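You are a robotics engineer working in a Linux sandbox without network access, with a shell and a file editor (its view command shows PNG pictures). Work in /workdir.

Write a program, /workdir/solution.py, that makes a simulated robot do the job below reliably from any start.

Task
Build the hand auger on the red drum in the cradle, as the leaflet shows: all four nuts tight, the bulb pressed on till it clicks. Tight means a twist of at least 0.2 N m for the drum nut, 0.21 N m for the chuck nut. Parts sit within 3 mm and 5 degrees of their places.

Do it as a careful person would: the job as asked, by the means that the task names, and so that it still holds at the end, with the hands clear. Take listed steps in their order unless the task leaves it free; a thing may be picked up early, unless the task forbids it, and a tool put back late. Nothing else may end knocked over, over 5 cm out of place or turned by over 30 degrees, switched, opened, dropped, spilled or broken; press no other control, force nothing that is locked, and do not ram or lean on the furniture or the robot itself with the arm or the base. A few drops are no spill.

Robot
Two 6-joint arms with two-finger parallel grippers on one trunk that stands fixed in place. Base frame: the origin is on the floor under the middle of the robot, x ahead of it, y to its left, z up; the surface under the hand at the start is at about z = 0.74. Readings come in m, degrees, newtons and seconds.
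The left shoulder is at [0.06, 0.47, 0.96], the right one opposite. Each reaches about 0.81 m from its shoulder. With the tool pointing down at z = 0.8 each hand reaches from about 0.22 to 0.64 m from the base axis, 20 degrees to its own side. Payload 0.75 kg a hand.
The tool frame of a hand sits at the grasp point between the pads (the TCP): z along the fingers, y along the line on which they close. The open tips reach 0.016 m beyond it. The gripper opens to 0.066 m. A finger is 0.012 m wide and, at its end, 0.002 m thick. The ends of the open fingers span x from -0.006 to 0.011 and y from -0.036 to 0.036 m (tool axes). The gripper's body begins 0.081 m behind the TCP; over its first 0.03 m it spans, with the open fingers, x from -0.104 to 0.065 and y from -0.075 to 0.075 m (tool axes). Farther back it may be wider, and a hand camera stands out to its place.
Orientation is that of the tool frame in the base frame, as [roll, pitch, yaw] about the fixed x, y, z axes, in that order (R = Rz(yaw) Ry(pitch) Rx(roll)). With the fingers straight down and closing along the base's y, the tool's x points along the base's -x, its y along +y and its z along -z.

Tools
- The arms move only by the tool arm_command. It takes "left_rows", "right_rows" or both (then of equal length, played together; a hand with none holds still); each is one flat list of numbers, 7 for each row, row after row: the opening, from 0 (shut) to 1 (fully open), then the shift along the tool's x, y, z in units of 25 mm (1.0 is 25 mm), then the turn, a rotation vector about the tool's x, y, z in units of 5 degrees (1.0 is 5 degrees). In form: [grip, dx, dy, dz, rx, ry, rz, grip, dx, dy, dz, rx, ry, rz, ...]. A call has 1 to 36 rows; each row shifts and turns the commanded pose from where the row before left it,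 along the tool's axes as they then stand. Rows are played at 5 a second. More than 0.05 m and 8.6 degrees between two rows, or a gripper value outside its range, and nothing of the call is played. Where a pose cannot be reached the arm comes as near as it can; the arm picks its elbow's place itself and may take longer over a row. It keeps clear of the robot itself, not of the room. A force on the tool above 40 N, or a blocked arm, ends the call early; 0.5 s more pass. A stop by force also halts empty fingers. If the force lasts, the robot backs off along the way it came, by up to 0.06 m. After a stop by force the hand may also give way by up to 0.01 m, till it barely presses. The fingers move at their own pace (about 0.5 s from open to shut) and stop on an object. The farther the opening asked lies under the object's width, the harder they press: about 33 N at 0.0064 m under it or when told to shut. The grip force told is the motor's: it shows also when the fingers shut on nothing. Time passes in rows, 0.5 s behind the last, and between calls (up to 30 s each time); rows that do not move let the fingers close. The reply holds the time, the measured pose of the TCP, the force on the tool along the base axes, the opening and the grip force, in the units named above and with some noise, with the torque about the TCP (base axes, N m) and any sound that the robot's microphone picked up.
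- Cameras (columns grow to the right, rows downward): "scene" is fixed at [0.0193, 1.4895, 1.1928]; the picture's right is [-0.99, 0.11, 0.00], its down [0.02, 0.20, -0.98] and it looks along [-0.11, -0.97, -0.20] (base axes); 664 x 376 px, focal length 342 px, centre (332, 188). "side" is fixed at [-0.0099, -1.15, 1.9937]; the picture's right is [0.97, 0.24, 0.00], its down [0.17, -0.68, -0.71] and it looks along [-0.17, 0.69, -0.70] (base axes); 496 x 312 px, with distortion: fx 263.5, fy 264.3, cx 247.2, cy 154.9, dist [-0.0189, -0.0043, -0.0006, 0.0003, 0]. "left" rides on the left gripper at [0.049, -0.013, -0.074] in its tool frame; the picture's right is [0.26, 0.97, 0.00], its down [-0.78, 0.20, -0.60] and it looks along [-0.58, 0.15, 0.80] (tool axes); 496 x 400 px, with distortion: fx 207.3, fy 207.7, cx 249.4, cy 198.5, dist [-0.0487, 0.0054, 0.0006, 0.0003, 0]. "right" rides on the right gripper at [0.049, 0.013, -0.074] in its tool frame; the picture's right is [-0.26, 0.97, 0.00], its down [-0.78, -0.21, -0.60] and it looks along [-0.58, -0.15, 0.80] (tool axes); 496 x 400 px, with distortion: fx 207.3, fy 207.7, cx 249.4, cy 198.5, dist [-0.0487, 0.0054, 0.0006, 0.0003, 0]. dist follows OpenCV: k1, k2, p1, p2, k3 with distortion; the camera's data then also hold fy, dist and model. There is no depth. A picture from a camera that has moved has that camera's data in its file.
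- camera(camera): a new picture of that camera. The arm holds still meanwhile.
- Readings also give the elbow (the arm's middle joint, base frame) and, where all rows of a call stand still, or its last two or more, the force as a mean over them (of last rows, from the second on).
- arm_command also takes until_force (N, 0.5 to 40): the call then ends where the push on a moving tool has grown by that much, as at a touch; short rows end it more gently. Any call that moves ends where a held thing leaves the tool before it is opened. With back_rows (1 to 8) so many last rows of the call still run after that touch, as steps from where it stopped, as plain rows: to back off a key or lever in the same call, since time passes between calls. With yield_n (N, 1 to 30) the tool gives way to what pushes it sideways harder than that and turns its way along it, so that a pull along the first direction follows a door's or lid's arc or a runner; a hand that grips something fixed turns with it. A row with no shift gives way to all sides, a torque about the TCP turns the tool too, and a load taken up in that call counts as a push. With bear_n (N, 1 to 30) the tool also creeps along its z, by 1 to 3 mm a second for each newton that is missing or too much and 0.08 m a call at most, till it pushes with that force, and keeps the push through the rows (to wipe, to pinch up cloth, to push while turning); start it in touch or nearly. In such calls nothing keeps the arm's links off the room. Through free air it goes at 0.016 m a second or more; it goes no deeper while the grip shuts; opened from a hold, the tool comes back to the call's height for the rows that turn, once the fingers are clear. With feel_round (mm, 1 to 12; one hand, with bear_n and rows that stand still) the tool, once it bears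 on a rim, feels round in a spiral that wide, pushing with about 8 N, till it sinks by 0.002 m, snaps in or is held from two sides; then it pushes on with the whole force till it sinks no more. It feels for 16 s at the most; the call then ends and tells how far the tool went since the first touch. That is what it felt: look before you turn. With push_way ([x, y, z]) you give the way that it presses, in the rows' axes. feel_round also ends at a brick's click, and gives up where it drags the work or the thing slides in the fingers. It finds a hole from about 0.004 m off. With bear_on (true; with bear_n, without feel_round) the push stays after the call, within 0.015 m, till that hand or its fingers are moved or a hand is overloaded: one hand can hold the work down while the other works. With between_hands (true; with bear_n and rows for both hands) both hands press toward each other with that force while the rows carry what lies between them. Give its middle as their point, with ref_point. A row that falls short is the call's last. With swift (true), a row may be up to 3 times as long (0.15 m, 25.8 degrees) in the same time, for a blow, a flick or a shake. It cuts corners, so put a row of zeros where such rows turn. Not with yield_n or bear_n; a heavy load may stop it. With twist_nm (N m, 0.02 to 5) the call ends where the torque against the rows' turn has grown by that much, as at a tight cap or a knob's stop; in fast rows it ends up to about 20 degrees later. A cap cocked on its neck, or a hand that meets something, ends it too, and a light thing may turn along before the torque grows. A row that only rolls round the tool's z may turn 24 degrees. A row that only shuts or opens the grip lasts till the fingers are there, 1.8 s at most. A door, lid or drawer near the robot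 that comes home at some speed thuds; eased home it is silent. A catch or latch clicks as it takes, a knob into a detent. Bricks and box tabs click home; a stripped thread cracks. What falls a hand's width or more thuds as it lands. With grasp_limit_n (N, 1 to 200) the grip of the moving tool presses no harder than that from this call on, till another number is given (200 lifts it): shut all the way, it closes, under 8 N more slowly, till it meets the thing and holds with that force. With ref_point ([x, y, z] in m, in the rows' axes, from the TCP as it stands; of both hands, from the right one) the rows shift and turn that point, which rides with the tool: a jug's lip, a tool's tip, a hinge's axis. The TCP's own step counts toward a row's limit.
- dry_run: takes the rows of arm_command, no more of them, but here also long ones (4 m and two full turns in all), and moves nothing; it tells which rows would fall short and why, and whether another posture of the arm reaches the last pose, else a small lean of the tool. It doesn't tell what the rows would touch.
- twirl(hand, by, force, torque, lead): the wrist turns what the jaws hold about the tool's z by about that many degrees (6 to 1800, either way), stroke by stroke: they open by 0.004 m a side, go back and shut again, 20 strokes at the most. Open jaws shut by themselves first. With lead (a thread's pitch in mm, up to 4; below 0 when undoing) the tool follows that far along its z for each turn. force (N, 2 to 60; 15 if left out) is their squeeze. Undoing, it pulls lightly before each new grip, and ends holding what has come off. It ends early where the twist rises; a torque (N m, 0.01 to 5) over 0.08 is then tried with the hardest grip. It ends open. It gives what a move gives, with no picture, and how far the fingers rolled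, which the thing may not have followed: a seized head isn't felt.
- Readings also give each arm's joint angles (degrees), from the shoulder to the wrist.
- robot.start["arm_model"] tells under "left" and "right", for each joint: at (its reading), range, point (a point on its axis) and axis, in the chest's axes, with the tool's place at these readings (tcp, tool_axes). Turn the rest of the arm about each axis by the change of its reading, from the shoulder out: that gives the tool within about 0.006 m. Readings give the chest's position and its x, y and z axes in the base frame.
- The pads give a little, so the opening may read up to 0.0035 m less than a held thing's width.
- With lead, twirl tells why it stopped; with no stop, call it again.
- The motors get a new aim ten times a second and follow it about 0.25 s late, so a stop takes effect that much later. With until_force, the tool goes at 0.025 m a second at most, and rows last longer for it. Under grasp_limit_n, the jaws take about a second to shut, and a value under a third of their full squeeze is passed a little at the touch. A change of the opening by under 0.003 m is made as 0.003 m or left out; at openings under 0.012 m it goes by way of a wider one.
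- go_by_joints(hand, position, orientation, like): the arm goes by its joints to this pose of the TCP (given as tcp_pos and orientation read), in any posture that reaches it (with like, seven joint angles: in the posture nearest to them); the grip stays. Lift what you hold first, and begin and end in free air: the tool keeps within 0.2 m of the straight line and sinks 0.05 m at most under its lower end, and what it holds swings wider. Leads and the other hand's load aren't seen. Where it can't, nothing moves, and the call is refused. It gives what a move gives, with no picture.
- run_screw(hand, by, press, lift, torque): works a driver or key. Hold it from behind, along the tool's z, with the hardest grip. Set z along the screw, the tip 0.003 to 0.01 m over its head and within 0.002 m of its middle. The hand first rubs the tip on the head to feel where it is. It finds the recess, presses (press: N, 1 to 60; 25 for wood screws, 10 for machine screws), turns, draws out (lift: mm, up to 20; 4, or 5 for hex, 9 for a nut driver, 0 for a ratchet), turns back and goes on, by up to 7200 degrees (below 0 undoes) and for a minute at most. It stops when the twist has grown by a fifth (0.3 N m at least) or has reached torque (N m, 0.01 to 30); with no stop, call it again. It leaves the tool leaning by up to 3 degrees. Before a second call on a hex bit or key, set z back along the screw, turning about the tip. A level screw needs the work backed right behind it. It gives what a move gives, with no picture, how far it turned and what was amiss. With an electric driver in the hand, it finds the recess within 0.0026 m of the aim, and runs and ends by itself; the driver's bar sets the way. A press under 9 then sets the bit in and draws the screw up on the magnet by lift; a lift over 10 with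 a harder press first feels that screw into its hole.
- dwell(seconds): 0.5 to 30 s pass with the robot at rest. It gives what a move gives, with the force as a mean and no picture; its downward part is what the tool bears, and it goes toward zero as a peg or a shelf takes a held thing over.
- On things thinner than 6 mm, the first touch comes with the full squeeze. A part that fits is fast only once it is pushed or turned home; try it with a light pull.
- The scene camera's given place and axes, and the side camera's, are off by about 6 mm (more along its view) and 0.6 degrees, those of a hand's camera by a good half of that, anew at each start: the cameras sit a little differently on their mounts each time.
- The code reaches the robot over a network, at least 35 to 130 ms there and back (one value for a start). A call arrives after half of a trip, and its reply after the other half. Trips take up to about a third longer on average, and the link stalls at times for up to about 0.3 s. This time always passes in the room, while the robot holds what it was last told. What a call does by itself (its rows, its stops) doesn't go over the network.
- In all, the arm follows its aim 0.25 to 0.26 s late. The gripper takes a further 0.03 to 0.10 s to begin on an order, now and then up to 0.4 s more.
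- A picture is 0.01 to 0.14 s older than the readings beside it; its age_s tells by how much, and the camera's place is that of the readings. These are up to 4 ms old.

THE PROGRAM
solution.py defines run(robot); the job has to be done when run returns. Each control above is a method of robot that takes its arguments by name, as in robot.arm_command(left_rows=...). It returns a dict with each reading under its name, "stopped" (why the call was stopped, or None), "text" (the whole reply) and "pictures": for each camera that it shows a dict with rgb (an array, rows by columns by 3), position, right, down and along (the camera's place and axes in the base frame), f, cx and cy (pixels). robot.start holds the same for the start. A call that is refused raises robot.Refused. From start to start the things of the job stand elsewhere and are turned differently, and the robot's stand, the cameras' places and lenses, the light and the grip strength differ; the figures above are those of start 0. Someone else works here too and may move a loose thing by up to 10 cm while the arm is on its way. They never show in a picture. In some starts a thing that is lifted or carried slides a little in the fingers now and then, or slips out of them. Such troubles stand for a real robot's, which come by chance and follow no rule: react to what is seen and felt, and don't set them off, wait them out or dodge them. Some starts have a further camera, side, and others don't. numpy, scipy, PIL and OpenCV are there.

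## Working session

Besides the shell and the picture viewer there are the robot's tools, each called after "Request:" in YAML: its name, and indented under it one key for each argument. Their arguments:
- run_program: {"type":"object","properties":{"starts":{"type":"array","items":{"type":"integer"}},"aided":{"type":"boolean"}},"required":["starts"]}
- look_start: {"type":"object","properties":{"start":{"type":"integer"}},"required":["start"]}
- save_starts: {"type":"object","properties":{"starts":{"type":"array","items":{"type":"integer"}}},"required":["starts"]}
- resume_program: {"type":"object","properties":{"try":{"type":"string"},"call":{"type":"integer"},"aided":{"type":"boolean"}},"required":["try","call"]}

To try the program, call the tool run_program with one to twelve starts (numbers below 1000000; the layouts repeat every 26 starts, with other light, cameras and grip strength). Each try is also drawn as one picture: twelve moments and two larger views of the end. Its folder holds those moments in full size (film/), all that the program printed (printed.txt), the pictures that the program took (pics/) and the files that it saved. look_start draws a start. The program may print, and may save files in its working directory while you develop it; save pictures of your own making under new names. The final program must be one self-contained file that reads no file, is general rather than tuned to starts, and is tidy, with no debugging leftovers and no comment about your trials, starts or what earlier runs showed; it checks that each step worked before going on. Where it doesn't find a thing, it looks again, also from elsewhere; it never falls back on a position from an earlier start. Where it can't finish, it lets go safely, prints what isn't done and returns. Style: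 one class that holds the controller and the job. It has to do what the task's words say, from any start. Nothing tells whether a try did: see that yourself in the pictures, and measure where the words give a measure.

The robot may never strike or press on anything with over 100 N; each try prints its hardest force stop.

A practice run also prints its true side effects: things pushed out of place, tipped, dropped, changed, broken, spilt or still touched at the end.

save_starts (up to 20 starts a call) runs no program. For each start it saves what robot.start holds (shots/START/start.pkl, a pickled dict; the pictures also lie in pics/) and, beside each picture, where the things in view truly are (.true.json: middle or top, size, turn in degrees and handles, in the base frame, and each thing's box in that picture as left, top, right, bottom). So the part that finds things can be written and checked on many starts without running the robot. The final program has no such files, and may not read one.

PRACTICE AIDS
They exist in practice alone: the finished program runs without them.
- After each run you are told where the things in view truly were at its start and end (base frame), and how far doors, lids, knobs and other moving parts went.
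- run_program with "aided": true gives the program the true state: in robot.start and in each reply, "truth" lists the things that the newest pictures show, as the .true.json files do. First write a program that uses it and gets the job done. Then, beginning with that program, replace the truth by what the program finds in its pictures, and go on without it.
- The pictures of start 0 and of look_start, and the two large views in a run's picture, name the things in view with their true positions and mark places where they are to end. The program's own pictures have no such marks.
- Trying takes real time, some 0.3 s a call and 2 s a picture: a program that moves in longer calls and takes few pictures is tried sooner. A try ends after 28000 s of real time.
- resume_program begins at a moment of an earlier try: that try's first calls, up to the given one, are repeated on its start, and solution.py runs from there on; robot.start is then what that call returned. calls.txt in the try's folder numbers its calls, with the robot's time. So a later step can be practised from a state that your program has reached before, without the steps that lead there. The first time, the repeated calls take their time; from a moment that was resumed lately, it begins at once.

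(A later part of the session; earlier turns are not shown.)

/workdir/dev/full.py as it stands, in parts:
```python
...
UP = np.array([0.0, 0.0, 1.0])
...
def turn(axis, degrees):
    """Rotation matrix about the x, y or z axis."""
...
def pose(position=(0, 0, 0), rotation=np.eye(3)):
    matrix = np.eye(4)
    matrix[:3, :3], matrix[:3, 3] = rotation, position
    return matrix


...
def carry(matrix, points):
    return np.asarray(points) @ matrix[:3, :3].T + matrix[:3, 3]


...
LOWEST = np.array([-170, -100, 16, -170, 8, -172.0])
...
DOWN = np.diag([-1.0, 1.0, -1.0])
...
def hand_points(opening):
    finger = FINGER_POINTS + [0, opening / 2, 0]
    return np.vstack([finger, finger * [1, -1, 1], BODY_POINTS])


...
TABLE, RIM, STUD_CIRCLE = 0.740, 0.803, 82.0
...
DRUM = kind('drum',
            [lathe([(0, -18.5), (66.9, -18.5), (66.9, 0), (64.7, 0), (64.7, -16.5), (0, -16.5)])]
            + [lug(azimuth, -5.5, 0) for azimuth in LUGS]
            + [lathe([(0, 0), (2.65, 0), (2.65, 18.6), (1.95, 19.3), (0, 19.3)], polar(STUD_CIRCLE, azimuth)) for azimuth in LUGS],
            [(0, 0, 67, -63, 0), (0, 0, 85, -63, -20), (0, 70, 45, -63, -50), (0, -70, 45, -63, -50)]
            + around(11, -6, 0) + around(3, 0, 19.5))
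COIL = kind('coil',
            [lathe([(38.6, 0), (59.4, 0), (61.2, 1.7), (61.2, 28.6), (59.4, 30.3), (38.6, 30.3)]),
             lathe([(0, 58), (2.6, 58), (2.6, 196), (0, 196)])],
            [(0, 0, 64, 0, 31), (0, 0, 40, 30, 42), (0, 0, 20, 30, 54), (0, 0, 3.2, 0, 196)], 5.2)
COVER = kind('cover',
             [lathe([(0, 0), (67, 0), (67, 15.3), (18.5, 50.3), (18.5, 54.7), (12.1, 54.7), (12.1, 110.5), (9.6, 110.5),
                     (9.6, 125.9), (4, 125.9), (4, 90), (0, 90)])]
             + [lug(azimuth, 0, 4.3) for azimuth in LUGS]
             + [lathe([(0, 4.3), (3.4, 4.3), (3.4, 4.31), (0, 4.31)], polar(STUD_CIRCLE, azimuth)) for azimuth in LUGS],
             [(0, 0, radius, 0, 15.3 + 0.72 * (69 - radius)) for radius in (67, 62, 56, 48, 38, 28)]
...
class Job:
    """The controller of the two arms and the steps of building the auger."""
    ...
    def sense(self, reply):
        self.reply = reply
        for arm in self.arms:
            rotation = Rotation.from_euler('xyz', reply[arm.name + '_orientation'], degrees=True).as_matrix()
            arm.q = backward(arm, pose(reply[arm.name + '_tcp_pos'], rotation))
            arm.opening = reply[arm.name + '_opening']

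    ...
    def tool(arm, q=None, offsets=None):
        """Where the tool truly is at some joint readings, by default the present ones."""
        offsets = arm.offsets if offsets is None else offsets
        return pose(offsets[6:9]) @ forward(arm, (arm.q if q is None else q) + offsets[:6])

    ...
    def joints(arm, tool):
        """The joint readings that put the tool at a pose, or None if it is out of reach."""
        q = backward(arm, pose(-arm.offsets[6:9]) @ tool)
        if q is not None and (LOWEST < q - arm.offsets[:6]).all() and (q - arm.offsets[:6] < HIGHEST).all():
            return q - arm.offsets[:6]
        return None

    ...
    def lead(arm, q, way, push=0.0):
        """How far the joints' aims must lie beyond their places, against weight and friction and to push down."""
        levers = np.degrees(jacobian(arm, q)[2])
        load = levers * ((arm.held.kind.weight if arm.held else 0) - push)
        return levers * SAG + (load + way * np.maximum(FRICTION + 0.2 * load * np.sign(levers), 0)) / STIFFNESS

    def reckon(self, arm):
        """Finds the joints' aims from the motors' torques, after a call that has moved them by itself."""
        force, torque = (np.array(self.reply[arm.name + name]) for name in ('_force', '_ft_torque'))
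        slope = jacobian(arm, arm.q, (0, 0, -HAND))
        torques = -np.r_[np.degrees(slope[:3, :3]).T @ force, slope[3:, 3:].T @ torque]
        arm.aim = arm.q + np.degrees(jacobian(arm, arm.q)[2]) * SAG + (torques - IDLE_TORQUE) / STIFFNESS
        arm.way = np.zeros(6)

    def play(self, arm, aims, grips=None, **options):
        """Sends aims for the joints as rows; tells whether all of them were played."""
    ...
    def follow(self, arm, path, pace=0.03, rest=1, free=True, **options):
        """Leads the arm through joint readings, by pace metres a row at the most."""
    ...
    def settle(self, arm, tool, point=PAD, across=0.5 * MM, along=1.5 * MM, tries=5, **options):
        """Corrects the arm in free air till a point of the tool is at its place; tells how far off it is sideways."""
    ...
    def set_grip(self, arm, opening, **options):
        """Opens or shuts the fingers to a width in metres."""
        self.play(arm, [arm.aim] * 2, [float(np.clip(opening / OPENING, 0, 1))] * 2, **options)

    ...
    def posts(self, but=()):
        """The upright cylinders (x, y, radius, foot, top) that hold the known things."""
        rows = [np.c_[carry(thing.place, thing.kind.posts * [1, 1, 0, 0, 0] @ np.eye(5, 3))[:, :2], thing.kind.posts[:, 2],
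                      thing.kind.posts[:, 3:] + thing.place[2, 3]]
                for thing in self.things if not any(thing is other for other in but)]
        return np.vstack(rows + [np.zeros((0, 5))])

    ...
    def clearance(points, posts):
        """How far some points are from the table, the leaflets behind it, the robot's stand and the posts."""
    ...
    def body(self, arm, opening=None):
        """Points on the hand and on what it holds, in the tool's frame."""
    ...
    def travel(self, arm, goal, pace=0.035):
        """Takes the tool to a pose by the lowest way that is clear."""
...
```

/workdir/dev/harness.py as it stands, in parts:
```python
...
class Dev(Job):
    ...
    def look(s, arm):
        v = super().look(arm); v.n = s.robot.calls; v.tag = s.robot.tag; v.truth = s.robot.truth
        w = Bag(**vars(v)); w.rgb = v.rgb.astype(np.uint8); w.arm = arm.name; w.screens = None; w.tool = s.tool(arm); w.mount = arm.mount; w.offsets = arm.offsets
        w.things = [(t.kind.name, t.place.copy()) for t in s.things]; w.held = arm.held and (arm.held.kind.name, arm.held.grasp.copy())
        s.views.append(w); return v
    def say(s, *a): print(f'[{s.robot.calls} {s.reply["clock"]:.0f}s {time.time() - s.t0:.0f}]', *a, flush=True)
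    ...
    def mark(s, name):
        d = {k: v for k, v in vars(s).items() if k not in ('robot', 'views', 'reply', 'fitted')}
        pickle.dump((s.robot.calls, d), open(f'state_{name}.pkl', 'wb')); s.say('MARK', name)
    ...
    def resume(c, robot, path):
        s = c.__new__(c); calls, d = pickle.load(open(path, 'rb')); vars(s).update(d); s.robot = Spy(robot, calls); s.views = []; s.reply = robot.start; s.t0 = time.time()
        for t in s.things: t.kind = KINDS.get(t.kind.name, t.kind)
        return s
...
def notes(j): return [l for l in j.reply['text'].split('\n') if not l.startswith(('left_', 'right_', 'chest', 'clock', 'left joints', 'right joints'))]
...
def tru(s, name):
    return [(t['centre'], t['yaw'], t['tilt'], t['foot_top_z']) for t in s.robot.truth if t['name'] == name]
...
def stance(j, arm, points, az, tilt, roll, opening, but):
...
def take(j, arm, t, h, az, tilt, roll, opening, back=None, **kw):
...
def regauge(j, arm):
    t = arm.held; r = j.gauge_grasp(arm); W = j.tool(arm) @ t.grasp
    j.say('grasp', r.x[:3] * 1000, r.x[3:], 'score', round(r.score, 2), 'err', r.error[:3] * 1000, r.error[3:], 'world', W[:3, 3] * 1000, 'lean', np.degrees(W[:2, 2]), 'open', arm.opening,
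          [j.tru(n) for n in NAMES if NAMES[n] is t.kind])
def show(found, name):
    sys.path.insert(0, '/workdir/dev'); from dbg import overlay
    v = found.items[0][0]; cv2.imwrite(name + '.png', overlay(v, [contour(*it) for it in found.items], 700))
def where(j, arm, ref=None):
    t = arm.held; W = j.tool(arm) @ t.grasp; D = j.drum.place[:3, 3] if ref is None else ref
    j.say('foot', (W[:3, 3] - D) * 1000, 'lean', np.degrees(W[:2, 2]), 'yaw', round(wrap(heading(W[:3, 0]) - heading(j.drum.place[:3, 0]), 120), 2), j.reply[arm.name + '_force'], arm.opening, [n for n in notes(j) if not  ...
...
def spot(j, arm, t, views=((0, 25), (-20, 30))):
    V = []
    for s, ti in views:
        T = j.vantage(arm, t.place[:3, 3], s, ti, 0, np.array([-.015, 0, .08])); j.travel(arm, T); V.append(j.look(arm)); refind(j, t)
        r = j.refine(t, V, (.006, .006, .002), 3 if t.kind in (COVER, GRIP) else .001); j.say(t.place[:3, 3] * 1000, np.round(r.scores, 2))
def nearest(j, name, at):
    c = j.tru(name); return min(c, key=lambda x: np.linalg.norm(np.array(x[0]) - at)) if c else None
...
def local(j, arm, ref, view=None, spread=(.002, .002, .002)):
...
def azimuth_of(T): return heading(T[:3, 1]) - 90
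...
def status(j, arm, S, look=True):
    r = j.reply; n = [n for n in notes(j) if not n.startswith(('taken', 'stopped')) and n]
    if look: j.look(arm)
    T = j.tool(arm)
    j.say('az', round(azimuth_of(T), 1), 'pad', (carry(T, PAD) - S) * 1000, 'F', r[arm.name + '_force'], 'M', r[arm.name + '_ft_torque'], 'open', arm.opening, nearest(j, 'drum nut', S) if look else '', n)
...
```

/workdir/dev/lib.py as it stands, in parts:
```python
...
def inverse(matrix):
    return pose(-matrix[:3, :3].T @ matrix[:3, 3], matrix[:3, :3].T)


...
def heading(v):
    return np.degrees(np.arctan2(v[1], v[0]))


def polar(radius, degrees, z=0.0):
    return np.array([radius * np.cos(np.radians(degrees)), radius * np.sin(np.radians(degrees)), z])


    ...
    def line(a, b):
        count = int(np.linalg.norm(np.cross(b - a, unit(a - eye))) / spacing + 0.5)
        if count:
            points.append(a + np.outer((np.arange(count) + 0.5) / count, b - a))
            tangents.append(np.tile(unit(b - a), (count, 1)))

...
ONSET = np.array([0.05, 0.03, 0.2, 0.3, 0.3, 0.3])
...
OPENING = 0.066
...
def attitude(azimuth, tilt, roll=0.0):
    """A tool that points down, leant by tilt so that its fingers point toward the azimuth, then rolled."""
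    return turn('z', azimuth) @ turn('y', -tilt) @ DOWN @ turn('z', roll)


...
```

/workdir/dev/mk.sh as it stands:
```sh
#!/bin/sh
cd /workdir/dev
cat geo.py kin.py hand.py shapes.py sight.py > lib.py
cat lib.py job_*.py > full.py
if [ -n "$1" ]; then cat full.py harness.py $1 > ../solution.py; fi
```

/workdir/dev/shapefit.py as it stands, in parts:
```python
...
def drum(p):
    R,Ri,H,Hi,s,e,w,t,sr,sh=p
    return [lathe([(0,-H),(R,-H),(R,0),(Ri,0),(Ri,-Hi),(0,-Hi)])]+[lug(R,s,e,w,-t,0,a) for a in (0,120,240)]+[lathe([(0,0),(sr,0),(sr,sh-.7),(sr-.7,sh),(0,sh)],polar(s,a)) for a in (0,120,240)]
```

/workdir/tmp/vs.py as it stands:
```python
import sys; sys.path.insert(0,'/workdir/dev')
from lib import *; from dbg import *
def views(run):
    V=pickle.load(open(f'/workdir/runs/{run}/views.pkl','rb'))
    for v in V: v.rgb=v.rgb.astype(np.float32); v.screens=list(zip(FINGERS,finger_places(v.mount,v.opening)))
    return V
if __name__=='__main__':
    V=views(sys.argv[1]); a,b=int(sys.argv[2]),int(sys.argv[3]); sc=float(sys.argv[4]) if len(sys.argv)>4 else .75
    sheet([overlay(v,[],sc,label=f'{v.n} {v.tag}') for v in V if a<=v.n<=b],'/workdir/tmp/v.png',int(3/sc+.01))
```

```bash
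cd /workdir; cat runs/035_start0/out.txt; python3 tmp/vs.py 035_start0 165 999 .75
```

```text
[157 253s 1] range 35 -88 -76
[157 253s 1] range 40 -90 -72
[157 253s 1] range 45 -92 -72
[157 253s 1] range 50 -92 -78
[157 253s 1] range 55 -94 -90
[157 253s 1] 45 -92 -72
[159 255s 2] [314.95 -77.25 741.01] [0.9]
Traceback (most recent call last):
  File "solution.py", line 961, in run
    try: main(j)
         ~~~~^^^
  File "solution.py", line 1076, in main
    take(j,L,t,.0085,heading(t.place[:3,3]-L.shoulder),tilt,0,.04,back=UP*.03); del j.hand_at
    ~~~~^^^^^^^^^^^^^^^^^^^^^^^^^^^^^^^^^^^^^^^^^^^^^^^^^^^^^^^^^^^^^^^^^^^^^^
  File "solution.py", line 991, in take
    j.travel(arm, pose(back) @ G()); V = [j.look(arm)]; p0 = t.place[:3, 3]
    ~~~~~~~~^^^^^^^^^^^^^^^^^^^^^^^
  File "solution.py", line 715, in travel
    raise Trouble('a place is out of reach')
<run_path>.Trouble: a place is out of reach
[160 256s 3] end
Traceback (most recent call last):
  File "/workdir/tmp/vs.py", line 9, in <module>
    sheet([overlay(v,[],sc,label=f'{v.n} {v.tag}') for v in V if a<=v.n<=b],'/workdir/tmp/v.png',int(3/sc+.01))
    ~~~~~^^^^^^^^^^^^^^^^^^^^^^^^^^^^^^^^^^^^^^^^^^^^^^^^^^^^^^^^^^^^^^^^^^^^^^^^^^^^^^^^^^^^^^^^^^^^^^^^^^^^^^
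  File "/workdir/dev/dbg.py", line 21, in sheet
    h=max(i.shape[0] for i in ims); w=max(i.shape[1] for i in ims)
ValueError: max() iterable argument is empty
```

View /workdir/tmp/v.png

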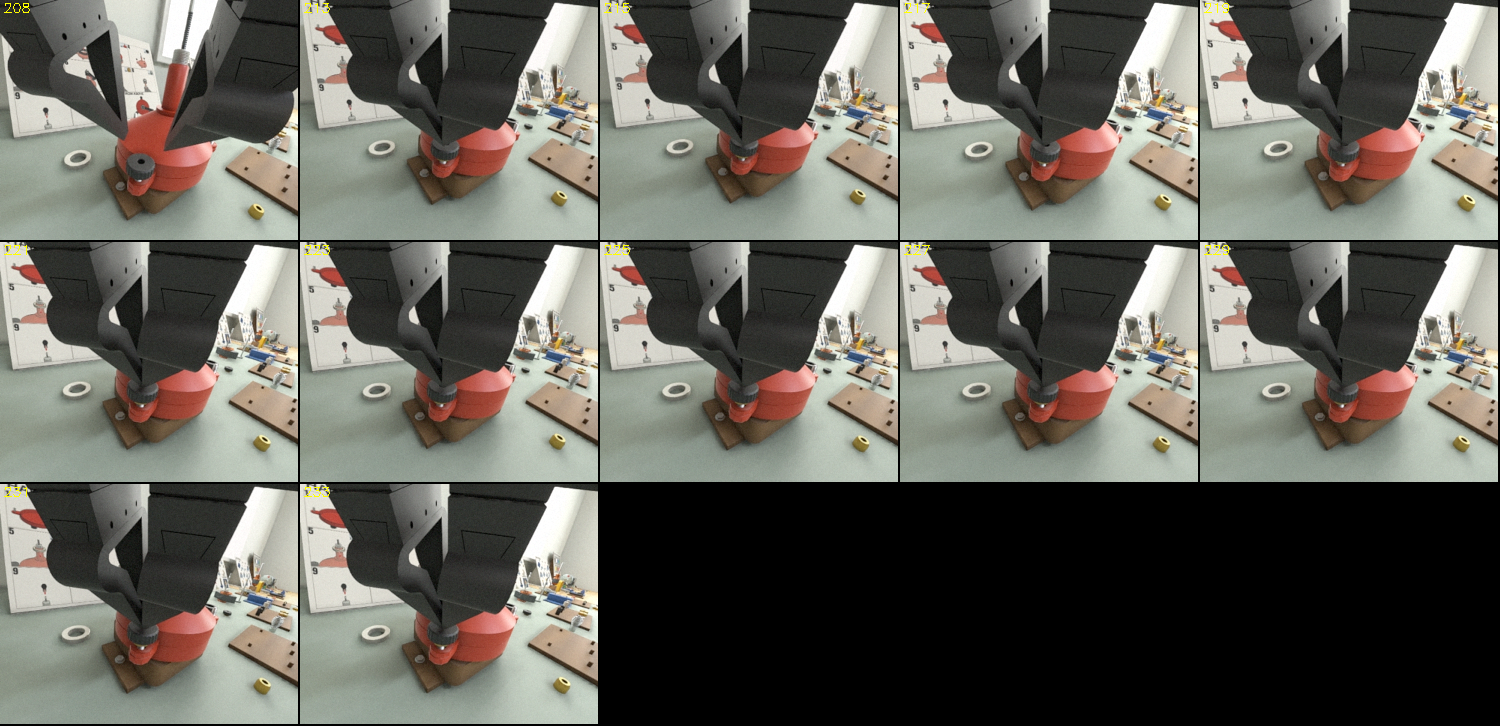

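```bash
cd /workdir; cat > tmp/r2.py <<'EOF'
import sys; sys.path.insert(0,'/workdir/dev')
from full import *
np.set_printoptions(precision=1,suppress=True,linewidth=170)
j=Job.__new__(Job); arms=[Bag(name=n,side=s,shoulder=np.array([.06,.47*s,.96]),offsets=np.zeros(12),held=None) for n,s in (('L',1),('R',-1))]
TIP=np.array([.00665,0,.016]); body=hand_points(.029); upper=body[body[:,2]<-.005]
LOWEST[2]=float(sys.argv[1])
def frame(h,beta,tilt):
    return turn('z',h)@turn('x',beta)@turn('y',-tilt)@DOWN
for D in [(.526,.2),(.526,.15),(.526,.1),(.526,.05),(.476,0),(.476,.05),(.476,.1),(.476,-.1),(.576,0)]:
    D=np.r_[D,RIM]; j.things=[Bag(kind=COVER,place=pose(D)),Bag(kind=COIL,place=pose(D-UP*.019)),Bag(kind=DRUM,place=pose(D))]; posts=j.posts()
    arm=arms[0] if D[1]>=0 else arms[1]; s=arm.side; print(D[:2]*1000)
    for up in (-12,-6,0,6,12,18,24):
        res=[]
        for tilt in range(15,85,5):
            ok=[]
            for h in range(-140,-10,2):
                R=frame(h*s,-up*s,tilt); P=D+[.082,0,.0165]; P=P-UP*.0125*np.sin(np.radians(up))
                T=pose(P-R@TIP,R); q=j.joints(arm,T)
                if q is not None and j.clearance(carry(T,upper),posts)>.0025: ok.append(h)
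            if ok: res.append((tilt,min(ok),max(ok)))
        if res: print('   inner up',up,'lowest',min(res,key=lambda r:r[1]),'highest',max(res,key=lambda r:r[2]),'widest',max(res,key=lambda r:r[2]-r[1]),flush=True)
EOF
python3 tmp/r2.py 21; grep "auger drum" tmp/all.txt | awk '{print $3,$4}' | sort | uniq -c
```

```text
[526. 200.]
   inner up -12 lowest (15, -134, -100) highest (35, -122, -80) widest (30, -126, -82)
   inner up -6 lowest (15, -124, -100) highest (35, -114, -76) widest (35, -114, -76)
   inner up 0 lowest (25, -104, -86) highest (15, -100, -30) widest (15, -100, -30)
   inner up 6 lowest (35, -96, -72) highest (15, -78, -24) widest (15, -78, -24)
   inner up 12 lowest (50, -92, -64) highest (15, -62, -18) widest (20, -72, -18)
   inner up 18 lowest (55, -88, -62) highest (15, -52, -12) widest (20, -62, -14)
   inner up 24 lowest (70, -86, -82) highest (15, -44, -12) widest (20, -54, -12)
[526. 150.]
   inner up -12 lowest (15, -126, -100) highest (35, -116, -80) widest (30, -118, -82)
   inner up -6 lowest (25, -106, -88) highest (35, -106, -76) widest (35, -106, -76)
   inner up 0 lowest (35, -98, -76) highest (15, -34, -30) widest (45, -98, -70)
   inner up 6 lowest (45, -92, -66) highest (15, -36, -24) widest (45, -92, -66)
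   inner up 12 lowest (50, -88, -64) highest (15, -36, -18) widest (45, -86, -60)
   inner up 18 lowest (65, -86, -82) highest (15, -38, -12) widest (20, -50, -14)
   inner up 24 lowest (60, -82, -64) highest (15, -34, -12) widest (20, -44, -12)
[526. 100.]
   inner up -12 lowest (25, -106, -88) highest (35, -106, -80) widest (35, -106, -80)
   inner up -6 lowest (40, -98, -76) highest (35, -96, -76) widest (40, -98, -76)
   inner up 0 lowest (45, -92, -70) highest (45, -92, -70) widest (45, -92, -70)
   inner up 6 lowest (50, -88, -74) highest (45, -86, -66) widest (45, -86, -66)
   inner up 12 lowest (55, -84, -70) highest (20, -18, -18) widest (45, -80, -60)
   inner up 18 lowest (65, -82, -82) highest (15, -20, -12) widest (45, -74, -52)
   inner up 24 lowest (65, -78, -72) highest (15, -22, -12) widest (50, -72, -48)
[526.  50.]
   inner up -12 lowest (40, -96, -84) highest (35, -94, -80) widest (35, -94, -80)
   inner up -6 lowest (45, -90, -80) highest (35, -84, -76) widest (40, -88, -76)
   inner up 0 lowest (50, -84, -78) highest (45, -82, -70) widest (45, -82, -70)
   inner up 6 lowest (55, -82, -76) highest (45, -76, -66) widest (45, -76, -66)
   inner up 12 lowest (55, -76, -70) highest (40, -66, -60) widest (45, -70, -60)
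   inner up 18 lowest (60, -74, -74) highest (40, -60, -50) widest (45, -66, -52)
   inner up 24 lowest (60, -72, -64) highest (20, -16, -12) widest (50, -66, -48)
[476.   0.]
   inner up -12 lowest (40, -104, -84) highest (35, -102, -80) widest (35, -102, -80)
   inner up -6 lowest (45, -98, -80) highest (35, -92, -76) widest (40, -96, -76)
   inner up 0 lowest (55, -94, -90) highest (45, -92, -70) widest (45, -92, -70)
   inner up 6 lowest (55, -90, -76) highest (45, -84, -66) widest (45, -84, -66)
   inner up 12 lowest (60, -86, -84) highest (35, -68, -60) widest (45, -80, -60)
   inner up 18 lowest (65, -84, -82) highest (20, -22, -14) widest (45, -74, -52)
   inner up 24 lowest (70, -82, -82) highest (15, -12, -12) widest (50, -74, -48)
[476.  50.]
   inner up -12 lowest (15, -118, -100) highest (35, -118, -80) widest (35, -118, -80)
   inner up -6 lowest (35, -108, -76) highest (35, -108, -76) widest (35, -108, -76)
   inner up 0 lowest (45, -102, -70) highest (45, -102, -70) widest (45, -102, -70)
   inner up 6 lowest (55, -98, -76) highest (15, -32, -24) widest (45, -96, -66)
   inner up 12 lowest (60, -94, -84) highest (15, -36, -18) widest (45, -90, -60)
   inner up 18 lowest (60, -90, -74) highest (15, -34, -12) widest (20, -50, -14)
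   inner up 24 lowest (65, -88, -72) highest (15, -34, -12) widest (20, -46, -12)
[476. 100.]
   inner up -12 lowest (15, -134, -100) highest (35, -128, -80) widest (30, -132, -82)
   inner up -6 lowest (15, -124, -100) highest (35, -120, -76) widest (35, -120, -76)
   inner up 0 lowest (30, -110, -82) highest (15, -98, -30) widest (15, -98, -30)
   inner up 6 lowest (45, -104, -66) highest (15, -78, -24) widest (15, -78, -24)
   inner up 12 lowest (55, -100, -70) highest (15, -64, -18) widest (20, -76, -18)
   inner up 18 lowest (60, -96, -74) highest (15, -56, -12) widest (20, -66, -14)
   inner up 24 lowest (60, -92, -64) highest (15, -50, -12) widest (20, -58, -12)
[ 476. -100.]
   inner up -12 lowest (15, -134, -100) highest (35, -128, -80) widest (30, -132, -82)
   inner up -6 lowest (15, -124, -100) highest (35, -120, -76) widest (35, -120, -76)
   inner up 0 lowest (30, -110, -82) highest (15, -98, -30) widest (15, -98, -30)
   inner up 6 lowest (45, -104, -66) highest (15, -78, -24) widest (15, -78, -24)
   inner up 12 lowest (55, -100, -70) highest (15, -64, -18) widest (20, -76, -18)
   inner up 18 lowest (60, -96, -74) highest (15, -56, -12) widest (20, -66, -14)
   inner up 24 lowest (60, -92, -64) highest (15, -50, -12) widest (20, -58, -12)
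[576.   0.]
      1 [0.437, 0.15,
      1 [0.487, 0.0,
      1 [0.487, 0.1,
      1 [0.487, 0.15,
      1 [0.487, 0.2,
      1 [0.488, -0.1,
      3 [0.488, 0.0,
      2 [0.488, 0.05,
      2 [0.488, 0.1,
      1 [0.488, 0.15,
      1 [0.488, 0.2,
      1 [0.537, 0.05,
      1 [0.537, 0.1,
      1 [0.538, 0.05,
      3 [0.538, 0.1,
      2 [0.538, 0.15,
      1 [0.538, 0.2,
      1 [0.588, 0.0,
```

```bash
cd /workdir; cat > dev/e8.py <<'EOF'
def begin(robot):
    return Dev.resume(robot,'/workdir/runs/028_start0/state_nut_held.pkl')
def main(j):
    L,R=j.arms; D=j.drum.place[:3,3]; j.sense(j.robot.start); j.reckon(L); j.reckon(R)
    t=L.held; L.held=None; j.set_grip(L,.066); t.place[:3,3]=.311,-.078,.74
    S0=carry(j.drum.place,polar(.082,0,.0193)); tilt=45
    spot(j,L,t,((0,25),))
    j.hand_at=tip_at
    az=min(range(-120,0,4),key=lambda az: stance(j,L,[t.place[:3,3]+UP*z for z in (.0085,.04)],az,tilt,0,.04,[t])); j.say('az',az)
    take(j,L,t,.0085,az,tilt,0,.04,back=UP*.03); del j.hand_at
    j.mark('nut_held')
    S=S0; az=-74
    def goal(az,z): 
        return pose(S+UP*z,turn('z',az+heading((attitude(0,tilt)@t.grasp[:3,:3])[:,0])))@inverse(t.grasp)
    j.travel(L,goal(az,.025),.025); regauge(j,L); foot=t.grasp[:3,3]
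    j.line(L,goal(az,.008),.008); S,f=local(j,L,S0); show(f,'w0'); j.say('settled',j.settle(L,goal(az,.003),foot,across=.0004)); where(j,L,S); status(j,L,S)
    j.S=S
    j.mark('nut_above')
    for z in (-.001,-.005,-.009,-.013):
        j.follow(L,[j.joints(L,goal(az,z))],rest=2,free=False); where(j,L,S); status(j,L,S)
    j.mark('on')
EOF
dev/mk.sh e8.py
```

```text
(no output)
```

Request:
resume_program:
  try: "028_start0"
  call: 156
  aided: true

```text
start 0: the program ran to its end; ended at 291 s after 33 calls; force stops 0; side effects: ha nut0 is still touched; picture: runs/036_start0/film.png
truly, at the start (base frame, m): cable coil middle [0.625, 0.358, 0.838], turned -96.0 degrees; drum cover middle [0.421, 0.311, 0.804], turned -60.0 degrees; thrust ring middle [0.614, 0.204, 0.744], turned 58.0 degrees; pistol grip middle [0.591, -0.093, 0.763], turned 2.0 degrees; cable collet middle [0.393, 0.027, 0.747], turned 149.0 degrees; drum nut middle [0.321, -0.046, 0.747], turned -125.0 degrees; drum nut middle [0.661, -0.163, 0.747], turned 102.0 degrees; drum nut middle [0.53, -0.211, 0.747], turned -40.0 degrees; chuck nut middle [0.319, -0.193, 0.758], turned 10.0 degrees; auger bulb middle [0.412, -0.236, 0.763], turned 11.0 degrees; auger parts board middle [0.4, -0.115, 0.749], turned -90.0 degrees; auger drum middle [0.538, 0.1, 0.787], turned -90.0 degrees; thick washer middle [0.407, -0.319, 0.758], turned -90.0 degrees; thick washer middle [0.407, -0.373, 0.758], turned -90.0 degrees; sleeve board middle [0.435, -0.4, 0.751], turned -90.0 degrees; thumb nut middle [0.407, -0.427, 0.756], turned -90.0 degrees
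truly, at the end (base frame, m): drum cover middle [0.538, 0.1, 0.866], turned -90.0 degrees; thrust ring middle [0.614, 0.204, 0.744], turned 58.0 degrees; pistol grip middle [0.591, -0.093, 0.763], turned 2.0 degrees; drum nut middle [0.608, 0.1, 0.82], turned -77.0 degrees; drum nut middle [0.53, -0.211, 0.747], turned -40.0 degrees; chuck nut middle [0.319, -0.193, 0.758], turned 10.0 degrees; auger bulb middle [0.412, -0.236, 0.763], turned 11.0 degrees; auger drum middle [0.538, 0.1, 0.787], turned -90.0 degrees; leaflet middle [0.83, 0.092, 0.873], turned -89.0 degrees; thumb nut middle [0.407, -0.481, 0.756], turned -90.0 degrees; thumb nut middle [0.407, -0.427, 0.756], turned -90.0 degrees; auger parts board middle [0.4, -0.115, 0.749], turned -90.0 degrees; thick washer middle [0.407, -0.373, 0.758], turned -90.0 degrees; long sleeve middle [0.467, -0.481, 0.766], turned -90.0 degrees; long sleeve middle [0.467, -0.427, 0.766], turned -90.0 degrees; sleeve board middle [0.435, -0.4, 0.751], turned -90.0 degrees
```

```bash
cd /workdir; cat runs/036_start0/out.txt; python3 tmp/vs.py 036_start0 165 999 .75
```

```text
[159 255s 2] [315.11 -77.23 740.84] [0.89]
[159 255s 2] az -120
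[162 262s 6] pre nut [-0.25 -0.11  1.  ] 0.88 [0.23 0.53 0.38]
[165 265s 8] at [-0.01 -0.45 -0.39] [0.88 0.79] [0.14 0.3  0.17]
[166 266s 9] off [-0.35 -0.12  0.15]
[168 268s 10] shut 0.0234 33.1
[170 270s 12] grasp [ 0.14 -0.14 -0.47] [-0.01 -0.13  0.02] score 0.86 err [0.23 0.15 0.54] [0.45 0.52 0.46] world [314.17 -77.16 769.31] lean [0.27 0.04] open 0.0234 [[([0.311, -0.078, 0.775], -123.0, 1, [0.767, 0.783]), ([0.53, -0.211, 0.747], -40.0, 0, [0.74, 0.755])]]
[170 270s 12] MARK nut_held
[173 280s 19] grasp [-0.05  0.05  0.19] [-0.06 -0.15  0.06] score 0.87 err [0.22 0.14 0.52] [0.45 0.52 0.45] world [609.77 100.24 849.88] lean [-0.28  0.29] open 0.0234 [[([0.607, 0.098, 0.856], -77.0, 0, [0.848, 0.863]), ([0.661, -0.163, 0.747], 102.0, 0, [0.74, 0.755]), ([0.53, -0.211, 0.747], -40.0, 0, [0.74, 0.755])]]
[175 281s 21] local [1.91 0.36 1.79] [-0.2   0.07  0.89] score 0.62 err [0.44 0.81 0.8 ]
[180 286s 24] settled 0.0005950030390618542
[180 286s 24] foot [-0.289  0.52   2.418] lean [-0.258  0.127] yaw 42.64 [-18.5, 7.6, 1.6] 0.0234 []
[181 286s 25] az -73.9 pad [-0.801  2.317 21.304] F [-18.5, 7.6, 1.6] M [-0.1, -0.15, 0.2] open 0.0234 ([0.608, 0.102, 0.832], -77.0, 0, [0.825, 0.84]) []
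[181 286s 25] MARK nut_above
[182 288s 26] foot [ 0.139 -0.225 -0.518] lean [0.26  0.094] yaw 42.66 [-19.5, 8.6, 2.0] 0.0234 []
[183 288s 26] az -73.9 pad [-0.203  1.561 18.372] F [-19.5, 8.6, 2.0] M [-0.06, -0.15, 0.16] open 0.0234 ([0.608, 0.101, 0.829], -77.0, 1, [0.822, 0.837]) []
[184 289s 27] foot [-0.319 -0.722 -4.513] lean [0.238 0.191] yaw 42.43 [5.3, -1.5, 3.7] 0.0234 []
[185 289s 28] az -74.1 pad [-0.661  1.097 14.374] F [5.3, -1.5, 3.7] M [0.05, 0.13, -0.2] open 0.0234 ([0.608, 0.101, 0.825], -77.0, 1, [0.818, 0.833]) []
[186 290s 29] foot [-0.567 -0.42  -9.308] lean [0.28  0.102] yaw 42.31 [-6.9, 3.7, 5.4] 0.0234 []
[187 290s 30] az -74.3 pad [-0.891  1.371  9.582] F [-6.9, 3.7, 5.4] M [0.12, -0.05, -0.12] open 0.0234 ([0.608, 0.101, 0.82], -77.0, 0, [0.813, 0.828]) []
[188 291s 31] foot [ 0.168 -1.443 -9.375] lean [0.203 0.298] yaw 42.51 [2.1, 0.7, 7.5] 0.0234 []
[189 291s 32] az -74.1 pad [-0.188  0.411  9.508] F [2.1, 0.7, 7.5] M [0.06, 0.26, -0.25] open 0.0234 ([0.608, 0.1, 0.82], -77.0, 0, [0.813, 0.828]) []
[189 291s 32] MARK on
[189 291s 32] end
```

View /workdir/tmp/v.png

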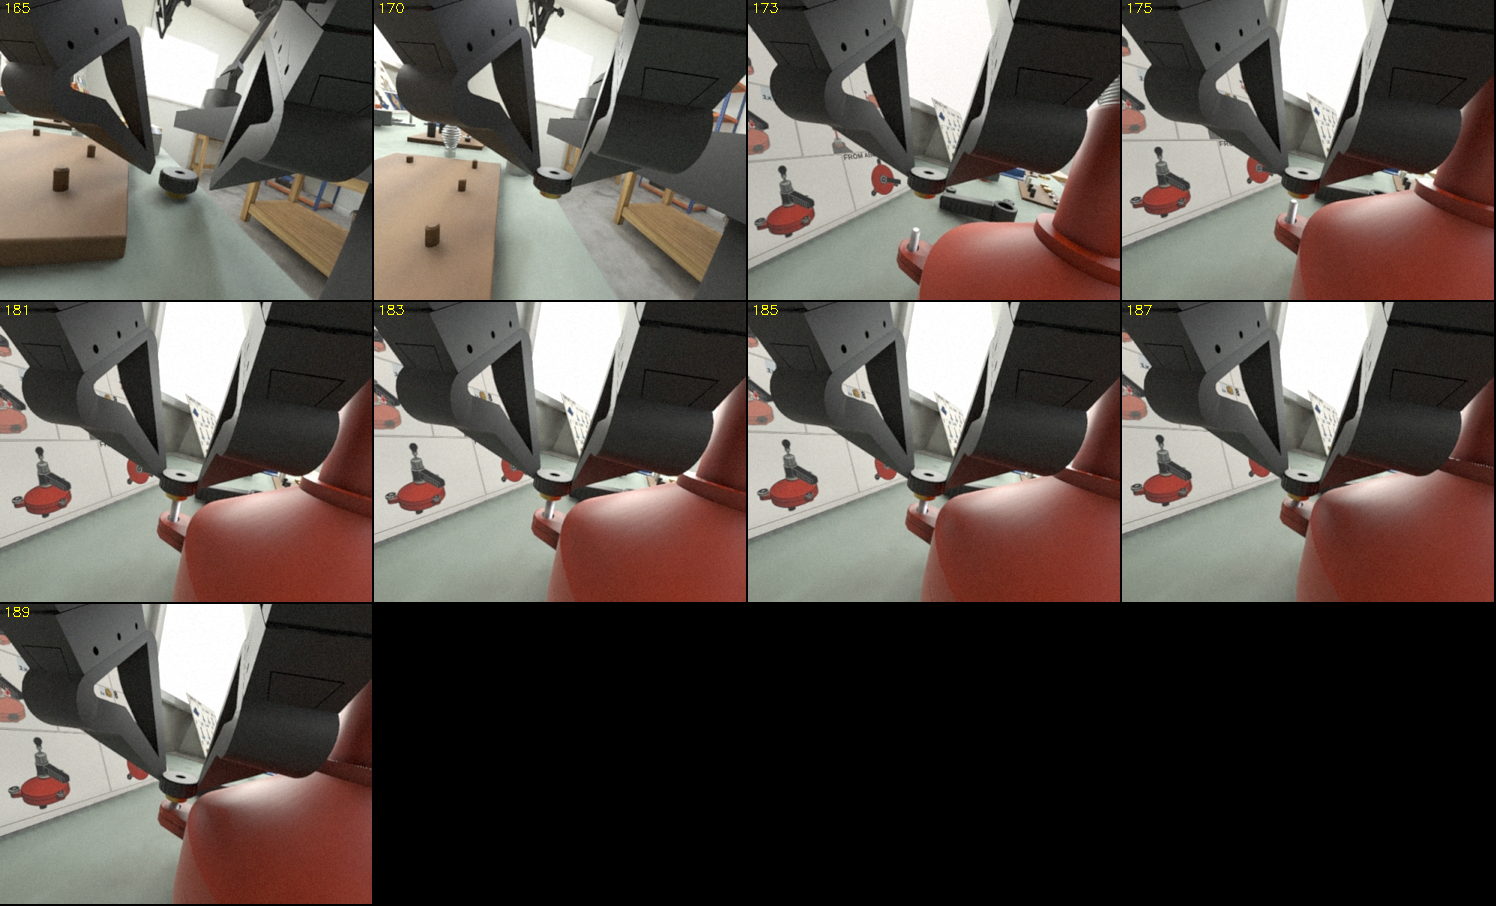

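```bash
cd /workdir; cat >> dev/harness.py <<'EOF'
def frame(h, bank, tilt): return turn('z', h) @ turn('x', bank) @ turn('y', -tilt) @ DOWN
def pinch(P, h, bank, tilt, r=.0125):
    R = frame(h, bank, tilt); return pose(P - UP * r * abs(np.sin(np.radians(bank))) - R @ TIP, R)
def sweep(j, arm, grip, path, rest=0, **kw):
    aims, last = [arm.aim], arm.q
    for q in path:
        arm.way = np.tanh((q - last) / ONSET); aims.append(q + j.lead(arm, q, arm.way)); last = q
    aims += aims[-1:] * rest
    return j.play(arm, aims, [grip / OPENING] * len(aims), **kw)
def state(j, arm, S, look=False):
    r = j.reply; n = [n for n in notes(j) if not n.startswith(('taken', 'stopped', 'stops so')) and n]
    if look: j.look(arm)
    T = j.tool(arm); M = np.array(r[arm.name + '_ft_torque'])
    j.say('az %.1f' % azimuth_of(T), 'tip', ((carry(T, TIP) - S) * 1000).round(1), 'Fz', r[arm.name + '_force'][2], 'M', M, 'q6 %.2f' % (M @ T[:3, 2]), 'open', arm.opening,
          *((nearest(j, 'drum nut', S), [d[:3] for d in j.tru('auger drum')]) if look else ()), *n)
EOF
cat > dev/e9.py <<'EOF'
def begin(robot):
    return Dev.resume(robot,'/workdir/runs/036_start0/state_on.pkl')
def main(j):
    L,R=j.arms; j.sense(j.robot.start); L.held=None; S=j.S; tilt=45
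    P=S-UP*.0045
    def arc(a,b,n): return [j.joints(L,pinch(P,*w,tilt)) for w in np.linspace(a,b,n+1)[1:]]
    A,B=(-54,-16),(-91,0)
    j.say(arc(A,B,5))
    sweep(j,L,0,arc((-74,0),B,3)); state(j,L,S,True)
    for k in range(30):
        sweep(j,L,.030,arc(B,A,5)); state(j,L,S)
        sweep(j,L,.020,arc(A,B,5)); state(j,L,S,k<4 or k%3==2)
    j.mark('half')
EOF
dev/mk.sh e9.py
```

```text
(no output)
```

Request:
resume_program:
  try: "036_start0"
  call: 189
  aided: true

```text
start 0: the program ran to its end; ended at 470 s after 75 calls; force stops 0; side effects: none; picture: runs/037_start0/film.png
truly, at the start (base frame, m): cable coil middle [0.625, 0.358, 0.838], turned -96.0 degrees; drum cover middle [0.421, 0.311, 0.804], turned -60.0 degrees; thrust ring middle [0.614, 0.204, 0.744], turned 58.0 degrees; pistol grip middle [0.591, -0.093, 0.763], turned 2.0 degrees; cable collet middle [0.393, 0.027, 0.747], turned 149.0 degrees; drum nut middle [0.321, -0.046, 0.747], turned -125.0 degrees; drum nut middle [0.661, -0.163, 0.747], turned 102.0 degrees; drum nut middle [0.53, -0.211, 0.747], turned -40.0 degrees; chuck nut middle [0.319, -0.193, 0.758], turned 10.0 degrees; auger bulb middle [0.412, -0.236, 0.763], turned 11.0 degrees; auger parts board middle [0.4, -0.115, 0.749], turned -90.0 degrees; auger drum middle [0.538, 0.1, 0.787], turned -90.0 degrees; thick washer middle [0.407, -0.319, 0.758], turned -90.0 degrees; thick washer middle [0.407, -0.373, 0.758], turned -90.0 degrees; sleeve board middle [0.435, -0.4, 0.751], turned -90.0 degrees; thumb nut middle [0.407, -0.427, 0.756], turned -90.0 degrees
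truly, at the end (base frame, m): drum cover middle [0.537, 0.099, 0.866], turned -92.0 degrees; thrust ring middle [0.614, 0.204, 0.744], turned 58.0 degrees; pistol grip middle [0.591, -0.093, 0.763], turned 2.0 degrees; drum nut middle [0.608, 0.097, 0.82], turned -173.0 degrees; drum nut middle [0.661, -0.163, 0.747], turned 102.0 degrees; drum nut middle [0.53, -0.211, 0.747], turned -40.0 degrees; chuck nut middle [0.319, -0.193, 0.758], turned 10.0 degrees; auger bulb middle [0.412, -0.236, 0.763], turned 11.0 degrees; auger drum middle [0.538, 0.099, 0.787], turned -92.0 degrees; leaflet middle [0.83, 0.092, 0.873], turned -89.0 degrees; thumb nut middle [0.407, -0.481, 0.756], turned -90.0 degrees; thumb nut middle [0.407, -0.427, 0.756], turned -90.0 degrees; auger parts board middle [0.4, -0.115, 0.749], turned -90.0 degrees; thick washer middle [0.407, -0.373, 0.758], turned -90.0 degrees; long sleeve middle [0.467, -0.481, 0.766], turned -90.0 degrees; long sleeve middle [0.467, -0.427, 0.766], turned -90.0 degrees
```

```bash
cd /workdir; cat runs/037_start0/out.txt
```

```text
[189 291s 0] [array([-22.51,  54.2 ,  58.58, -53.19,  46.68,  61.31]), array([-21.99,  56.45,  53.6 , -51.42,  52.04,  66.33]), array([-21.54,  59.02,  48.09, -50.  ,  57.42,  71.49]), array([-21.14,  62.05,  41.74, -48.88,  63.  ,  76.59]), array([-20.78,  65.95,  33.75, -47.98,  69.07,  81.3 ])]
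[191 293s 3] az -91.1 tip [ 0.6 -2.2 -0.5] Fz 4.5 M [-0.07 -0.09  0.18] q6 -0.06 open 0.0233 ([0.608, 0.1, 0.82], -94.0, 0, [0.813, 0.828]) [([0.538, 0.1, 0.787], -90.0, 0)]
  [192] stopped: stopped in row 11 (left hand): the arm was blocked (hand on something outside); the commanded pose is now the measured one
[192 296s 8] az -65.5 tip [ 1.1 11.7 -7.7] Fz -1.2 M [ 0.24 -0.72  0.  ] q6 0.54 open 0.0298
[194 299s 14] az -90.6 tip [ 0.6  2.9 -7.6] Fz 6.7 M [-0.09 -0.07  0.13] q6 -0.04 open 0.0233 ([0.608, 0.097, 0.82], -112.0, 0, [0.813, 0.828]) [([0.538, 0.099, 0.787], -92.0, 0)]
  [195] stopped: stopped in row 9 (left hand): the arm was blocked (hand on something outside); the commanded pose is now the measured one
[195 302s 18] az -75.9 tip [ 2.7 13.8 -8.8] Fz -0.3 M [ 0.12 -0.22 -0.58] q6 0.58 open 0.03
  [196] stopped: stopped in row 6 (left hand): the arm was blocked (hand on something outside); the commanded pose is now the measured one
[197 303s 21] az -72.2 tip [ -0.7  13.7 -10.1] Fz 3.9 M [ 0.61  0.23 -0.69] q6 0.44 open 0.0204 ([0.61, 0.103, 0.82], -123.0, 2, [0.811, 0.828]) [([0.538, 0.101, 0.789], -89.0, 2)]
[198 306s 26] az -54.2 tip [  4.1  19.9 -14.2] Fz -6.5 M [ 0.21  0.14 -0.67] q6 0.43 open 0.0304
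[200 309s 28] az -90.7 tip [4.4 4.4 7.7] Fz 2.4 M [-0.12 -0.06  0.15] q6 -0.06 open 0.0204 ([0.608, 0.097, 0.82], 173.0, 0, [0.813, 0.828]) [([0.538, 0.099, 0.787], -92.0, 0)]
[201 312s 32] az -54.2 tip [5.1 3.8 2. ] Fz -4.8 M [ 0.09  0.09 -0.25] q6 0.13 open 0.0304
[203 315s 35] az -90.6 tip [4.5 3.4 9.4] Fz 0.9 M [-0.12 -0.07  0.16] q6 -0.07 open 0.0204 ([0.608, 0.097, 0.82], 175.0, 0, [0.813, 0.828]) [([0.538, 0.099, 0.787], -92.0, 0)]
[204 318s 37] az -53.9 tip [4.8 2.7 2.9] Fz -5.1 M [ 0.06  0.09 -0.27] q6 0.14 open 0.0304
[205 321s 39] az -90.8 tip [4.6 3.2 7.4] Fz 1.8 M [-0.1  -0.05  0.17] q6 -0.09 open 0.0204
[206 324s 41] az -53.9 tip [4.5 2.1 2.9] Fz -5.2 M [ 0.08  0.08 -0.2 ] q6 0.10 open 0.0304
[208 327s 43] az -90.6 tip [4.3 3.2 8.5] Fz 1.2 M [-0.1  -0.05  0.15] q6 -0.07 open 0.0204 ([0.608, 0.097, 0.82], 177.0, 0, [0.813, 0.828]) [([0.538, 0.099, 0.787], -92.0, 0)]
[209 330s 45] az -54.2 tip [5.2 3.5 2.4] Fz -4.6 M [ 0.05  0.09 -0.22] q6 0.10 open 0.0304
[210 333s 46] az -90.7 tip [3.8 2.8 8.2] Fz 1.2 M [-0.11 -0.09  0.17] q6 -0.06 open 0.0204
[211 336s 49] az -54.2 tip [4.3 2.1 2.3] Fz -4.5 M [ 0.05  0.09 -0.23] q6 0.11 open 0.0304
[212 339s 50] az -90.6 tip [4.1 3.2 8.5] Fz 1.1 M [-0.08 -0.06  0.15] q6 -0.07 open 0.0204
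[213 342s 52] az -54.2 tip [3.9 2.5 3. ] Fz -6.2 M [ 0.09  0.1  -0.18] q6 0.08 open 0.0304
[215 345s 54] az -90.7 tip [4.2 1.7 8.3] Fz 2.6 M [-0.09 -0.04  0.14] q6 -0.07 open 0.0204 ([0.608, 0.097, 0.82], 179.0, 0, [0.813, 0.828]) [([0.538, 0.099, 0.787], -92.0, 0)]
[216 348s 57] az -54.0 tip [3.6 3.6 3.5] Fz -5.3 M [ 0.09  0.12 -0.18] q6 0.07 open 0.0304
[217 351s 58] az -90.7 tip [3.8 3.1 7.7] Fz 0.9 M [-0.1  -0.11  0.2 ] q6 -0.07 open 0.0204
[218 354s 60] az -54.1 tip [3.1 3.  3.6] Fz -5.7 M [ 0.07  0.07 -0.19] q6 0.10 open 0.0304
[219 357s 62] az -90.9 tip [4.9 2.5 9.9] Fz 1.4 M [-0.1  -0.06  0.11] q6 -0.04 open 0.0204
[220 360s 64] az -54.1 tip [4.2 2.7 2.6] Fz -5.2 M [ 0.06  0.08 -0.19] q6 0.09 open 0.0304
[222 363s 66] az -90.8 tip [3.4 2.9 8.6] Fz 0.7 M [-0.12 -0.13  0.17] q6 -0.03 open 0.0204 ([0.608, 0.097, 0.82], -173.0, 0, [0.813, 0.828]) [([0.538, 0.099, 0.787], -92.0, 0)]
[223 366s 68] az -54.1 tip [4.9 2.9 2.5] Fz -5.2 M [ 0.1   0.07 -0.2 ] q6 0.12 open 0.0304
[224 369s 69] az -90.8 tip [4.3 2.8 8.6] Fz 1.7 M [-0.13 -0.09  0.16] q6 -0.05 open 0.0204
[225 372s 72] az -54.3 tip [3.9 2.4 3.5] Fz -4.9 M [ 0.06  0.08 -0.22] q6 0.11 open 0.0304
[226 375s 73] az -90.7 tip [3.6 2.1 9.8] Fz 2.1 M [-0.09 -0.07  0.17] q6 -0.07 open 0.0204
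[227 378s 76] az -54.2 tip [4.3 2.1 2.3] Fz -5.8 M [ 0.05  0.08 -0.22] q6 0.11 open 0.0304
[229 381s 78] az -90.8 tip [3.6 2.  9.8] Fz 2.1 M [-0.1  -0.11  0.17] q6 -0.04 open 0.0204 ([0.608, 0.097, 0.82], -172.0, 0, [0.813, 0.828]) [([0.538, 0.099, 0.787], -92.0, 0)]
[230 384s 80] az -54.3 tip [4.1 2.2 3.4] Fz -4.7 M [ 0.1   0.05 -0.23] q6 0.15 open 0.0304
[231 387s 82] az -91.0 tip [3.2 2.1 9.6] Fz 1.2 M [-0.11 -0.07  0.17] q6 -0.07 open 0.0204
[232 390s 84] az -54.1 tip [2.5 1.9 3.3] Fz -5.0 M [ 0.07  0.11 -0.2 ] q6 0.08 open 0.0304
[233 393s 86] az -90.9 tip [2.5 1.7 9.1] Fz 1.8 M [-0.1  -0.03  0.15] q6 -0.09 open 0.0204
[234 395s 87] az -54.2 tip [4.  1.9 3.1] Fz -5.6 M [ 0.11  0.1  -0.21] q6 0.10 open 0.0304
[236 398s 90] az -90.8 tip [ 2.5  1.5 10.5] Fz 1.9 M [-0.09 -0.08  0.14] q6 -0.04 open 0.0204 ([0.608, 0.097, 0.82], -172.0, 0, [0.813, 0.828]) [([0.538, 0.099, 0.787], -91.0, 0)]
[237 401s 92] az -54.2 tip [1.9 2.3 2.7] Fz -4.7 M [ 0.09  0.09 -0.15] q6 0.07 open 0.0304
[238 404s 94] az -91.0 tip [2.2 1.  9.7] Fz 1.4 M [-0.11 -0.07  0.12] q6 -0.04 open 0.0204
[239 407s 96] az -54.5 tip [2.2 1.1 1.9] Fz -5.1 M [ 0.09  0.06 -0.21] q6 0.13 open 0.0304
[240 410s 98] az -90.9 tip [2.2 1.1 9.4] Fz 1.1 M [-0.1  -0.05  0.15] q6 -0.07 open 0.0204
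[241 413s 100] az -54.1 tip [2.4 0.8 3.5] Fz -6.0 M [ 0.07  0.1  -0.18] q6 0.07 open 0.0304
[243 416s 102] az -90.8 tip [ 2.4  0.6 10. ] Fz 1.9 M [-0.09 -0.06  0.17] q6 -0.08 open 0.0204 ([0.608, 0.097, 0.82], -173.0, 0, [0.813, 0.828]) [([0.538, 0.099, 0.787], -91.0, 0)]
[244 419s 104] az -54.2 tip [2.2 1.  3.5] Fz -5.5 M [ 0.11  0.08 -0.21] q6 0.12 open 0.0304
[245 422s 105] az -90.8 tip [2.2 0.5 8.2] Fz 1.1 M [-0.13 -0.07  0.18] q6 -0.08 open 0.0204
[246 425s 107] az -54.1 tip [2.2 1.9 3.4] Fz -5.4 M [ 0.07  0.07 -0.2 ] q6 0.11 open 0.0304
[247 428s 109] az -90.8 tip [0.6 1.1 9.4] Fz 2.0 M [-0.12 -0.1   0.18] q6 -0.06 open 0.0204
[248 431s 110] az -54.3 tip [2.4 1.6 3.7] Fz -4.8 M [ 0.1   0.06 -0.19] q6 0.12 open 0.0304
[250 434s 113] az -91.0 tip [2.2 0.5 9.8] Fz 0.5 M [-0.13 -0.06  0.15] q6 -0.07 open 0.0204 ([0.608, 0.097, 0.82], -173.0, 0, [0.813, 0.828]) [([0.538, 0.099, 0.787], -91.0, 0)]
[251 437s 114] az -54.2 tip [2.7 1.1 3.3] Fz -5.0 M [ 0.05  0.1  -0.24] q6 0.11 open 0.0304
[252 440s 116] az -91.0 tip [1.3 0.4 9.6] Fz 1.9 M [-0.11 -0.11  0.18] q6 -0.05 open 0.0204
[253 443s 117] az -54.3 tip [2.1 1.  3.7] Fz -5.5 M [ 0.06  0.09 -0.25] q6 0.13 open 0.0304
[254 446s 119] az -91.0 tip [1.6 1.1 9.1] Fz 1.8 M [-0.07 -0.13  0.18] q6 -0.04 open 0.0204
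[255 450s 120] az -54.4 tip [2.1 0.3 3. ] Fz -5.2 M [ 0.06  0.1  -0.19] q6 0.08 open 0.0304
[257 452s 123] az -90.9 tip [1.9 0.5 9.1] Fz 0.7 M [-0.13 -0.05  0.16] q6 -0.08 open 0.0204 ([0.608, 0.097, 0.82], -173.0, 0, [0.813, 0.828]) [([0.538, 0.099, 0.787], -92.0, 0)]
[258 455s 124] az -54.3 tip [1.4 0.4 4.2] Fz -4.4 M [ 0.1   0.1  -0.22] q6 0.11 open 0.0304
[259 458s 126] az -90.9 tip [1.3 0.5 9.5] Fz 1.9 M [-0.11 -0.07  0.13] q6 -0.04 open 0.0204
[260 461s 128] az -54.2 tip [1.2 1.4 3.1] Fz -5.9 M [ 0.09  0.11 -0.24] q6 0.11 open 0.0304
[261 464s 130] az -90.9 tip [2.  1.  9.3] Fz 1.8 M [-0.1  -0.07  0.2 ] q6 -0.09 open 0.0204
[262 467s 131] az -54.5 tip [1.4 0.8 3.3] Fz -5.7 M [ 0.11  0.08 -0.22] q6 0.13 open 0.0304
[264 470s 133] az -90.8 tip [1.6 0.7 9. ] Fz 1.4 M [-0.1  -0.06  0.11] q6 -0.04 open 0.0204 ([0.608, 0.097, 0.82], -173.0, 0, [0.813, 0.828]) [([0.538, 0.099, 0.787], -92.0, 0)]
[264 470s 133] MARK half
[264 470s 134] end
```

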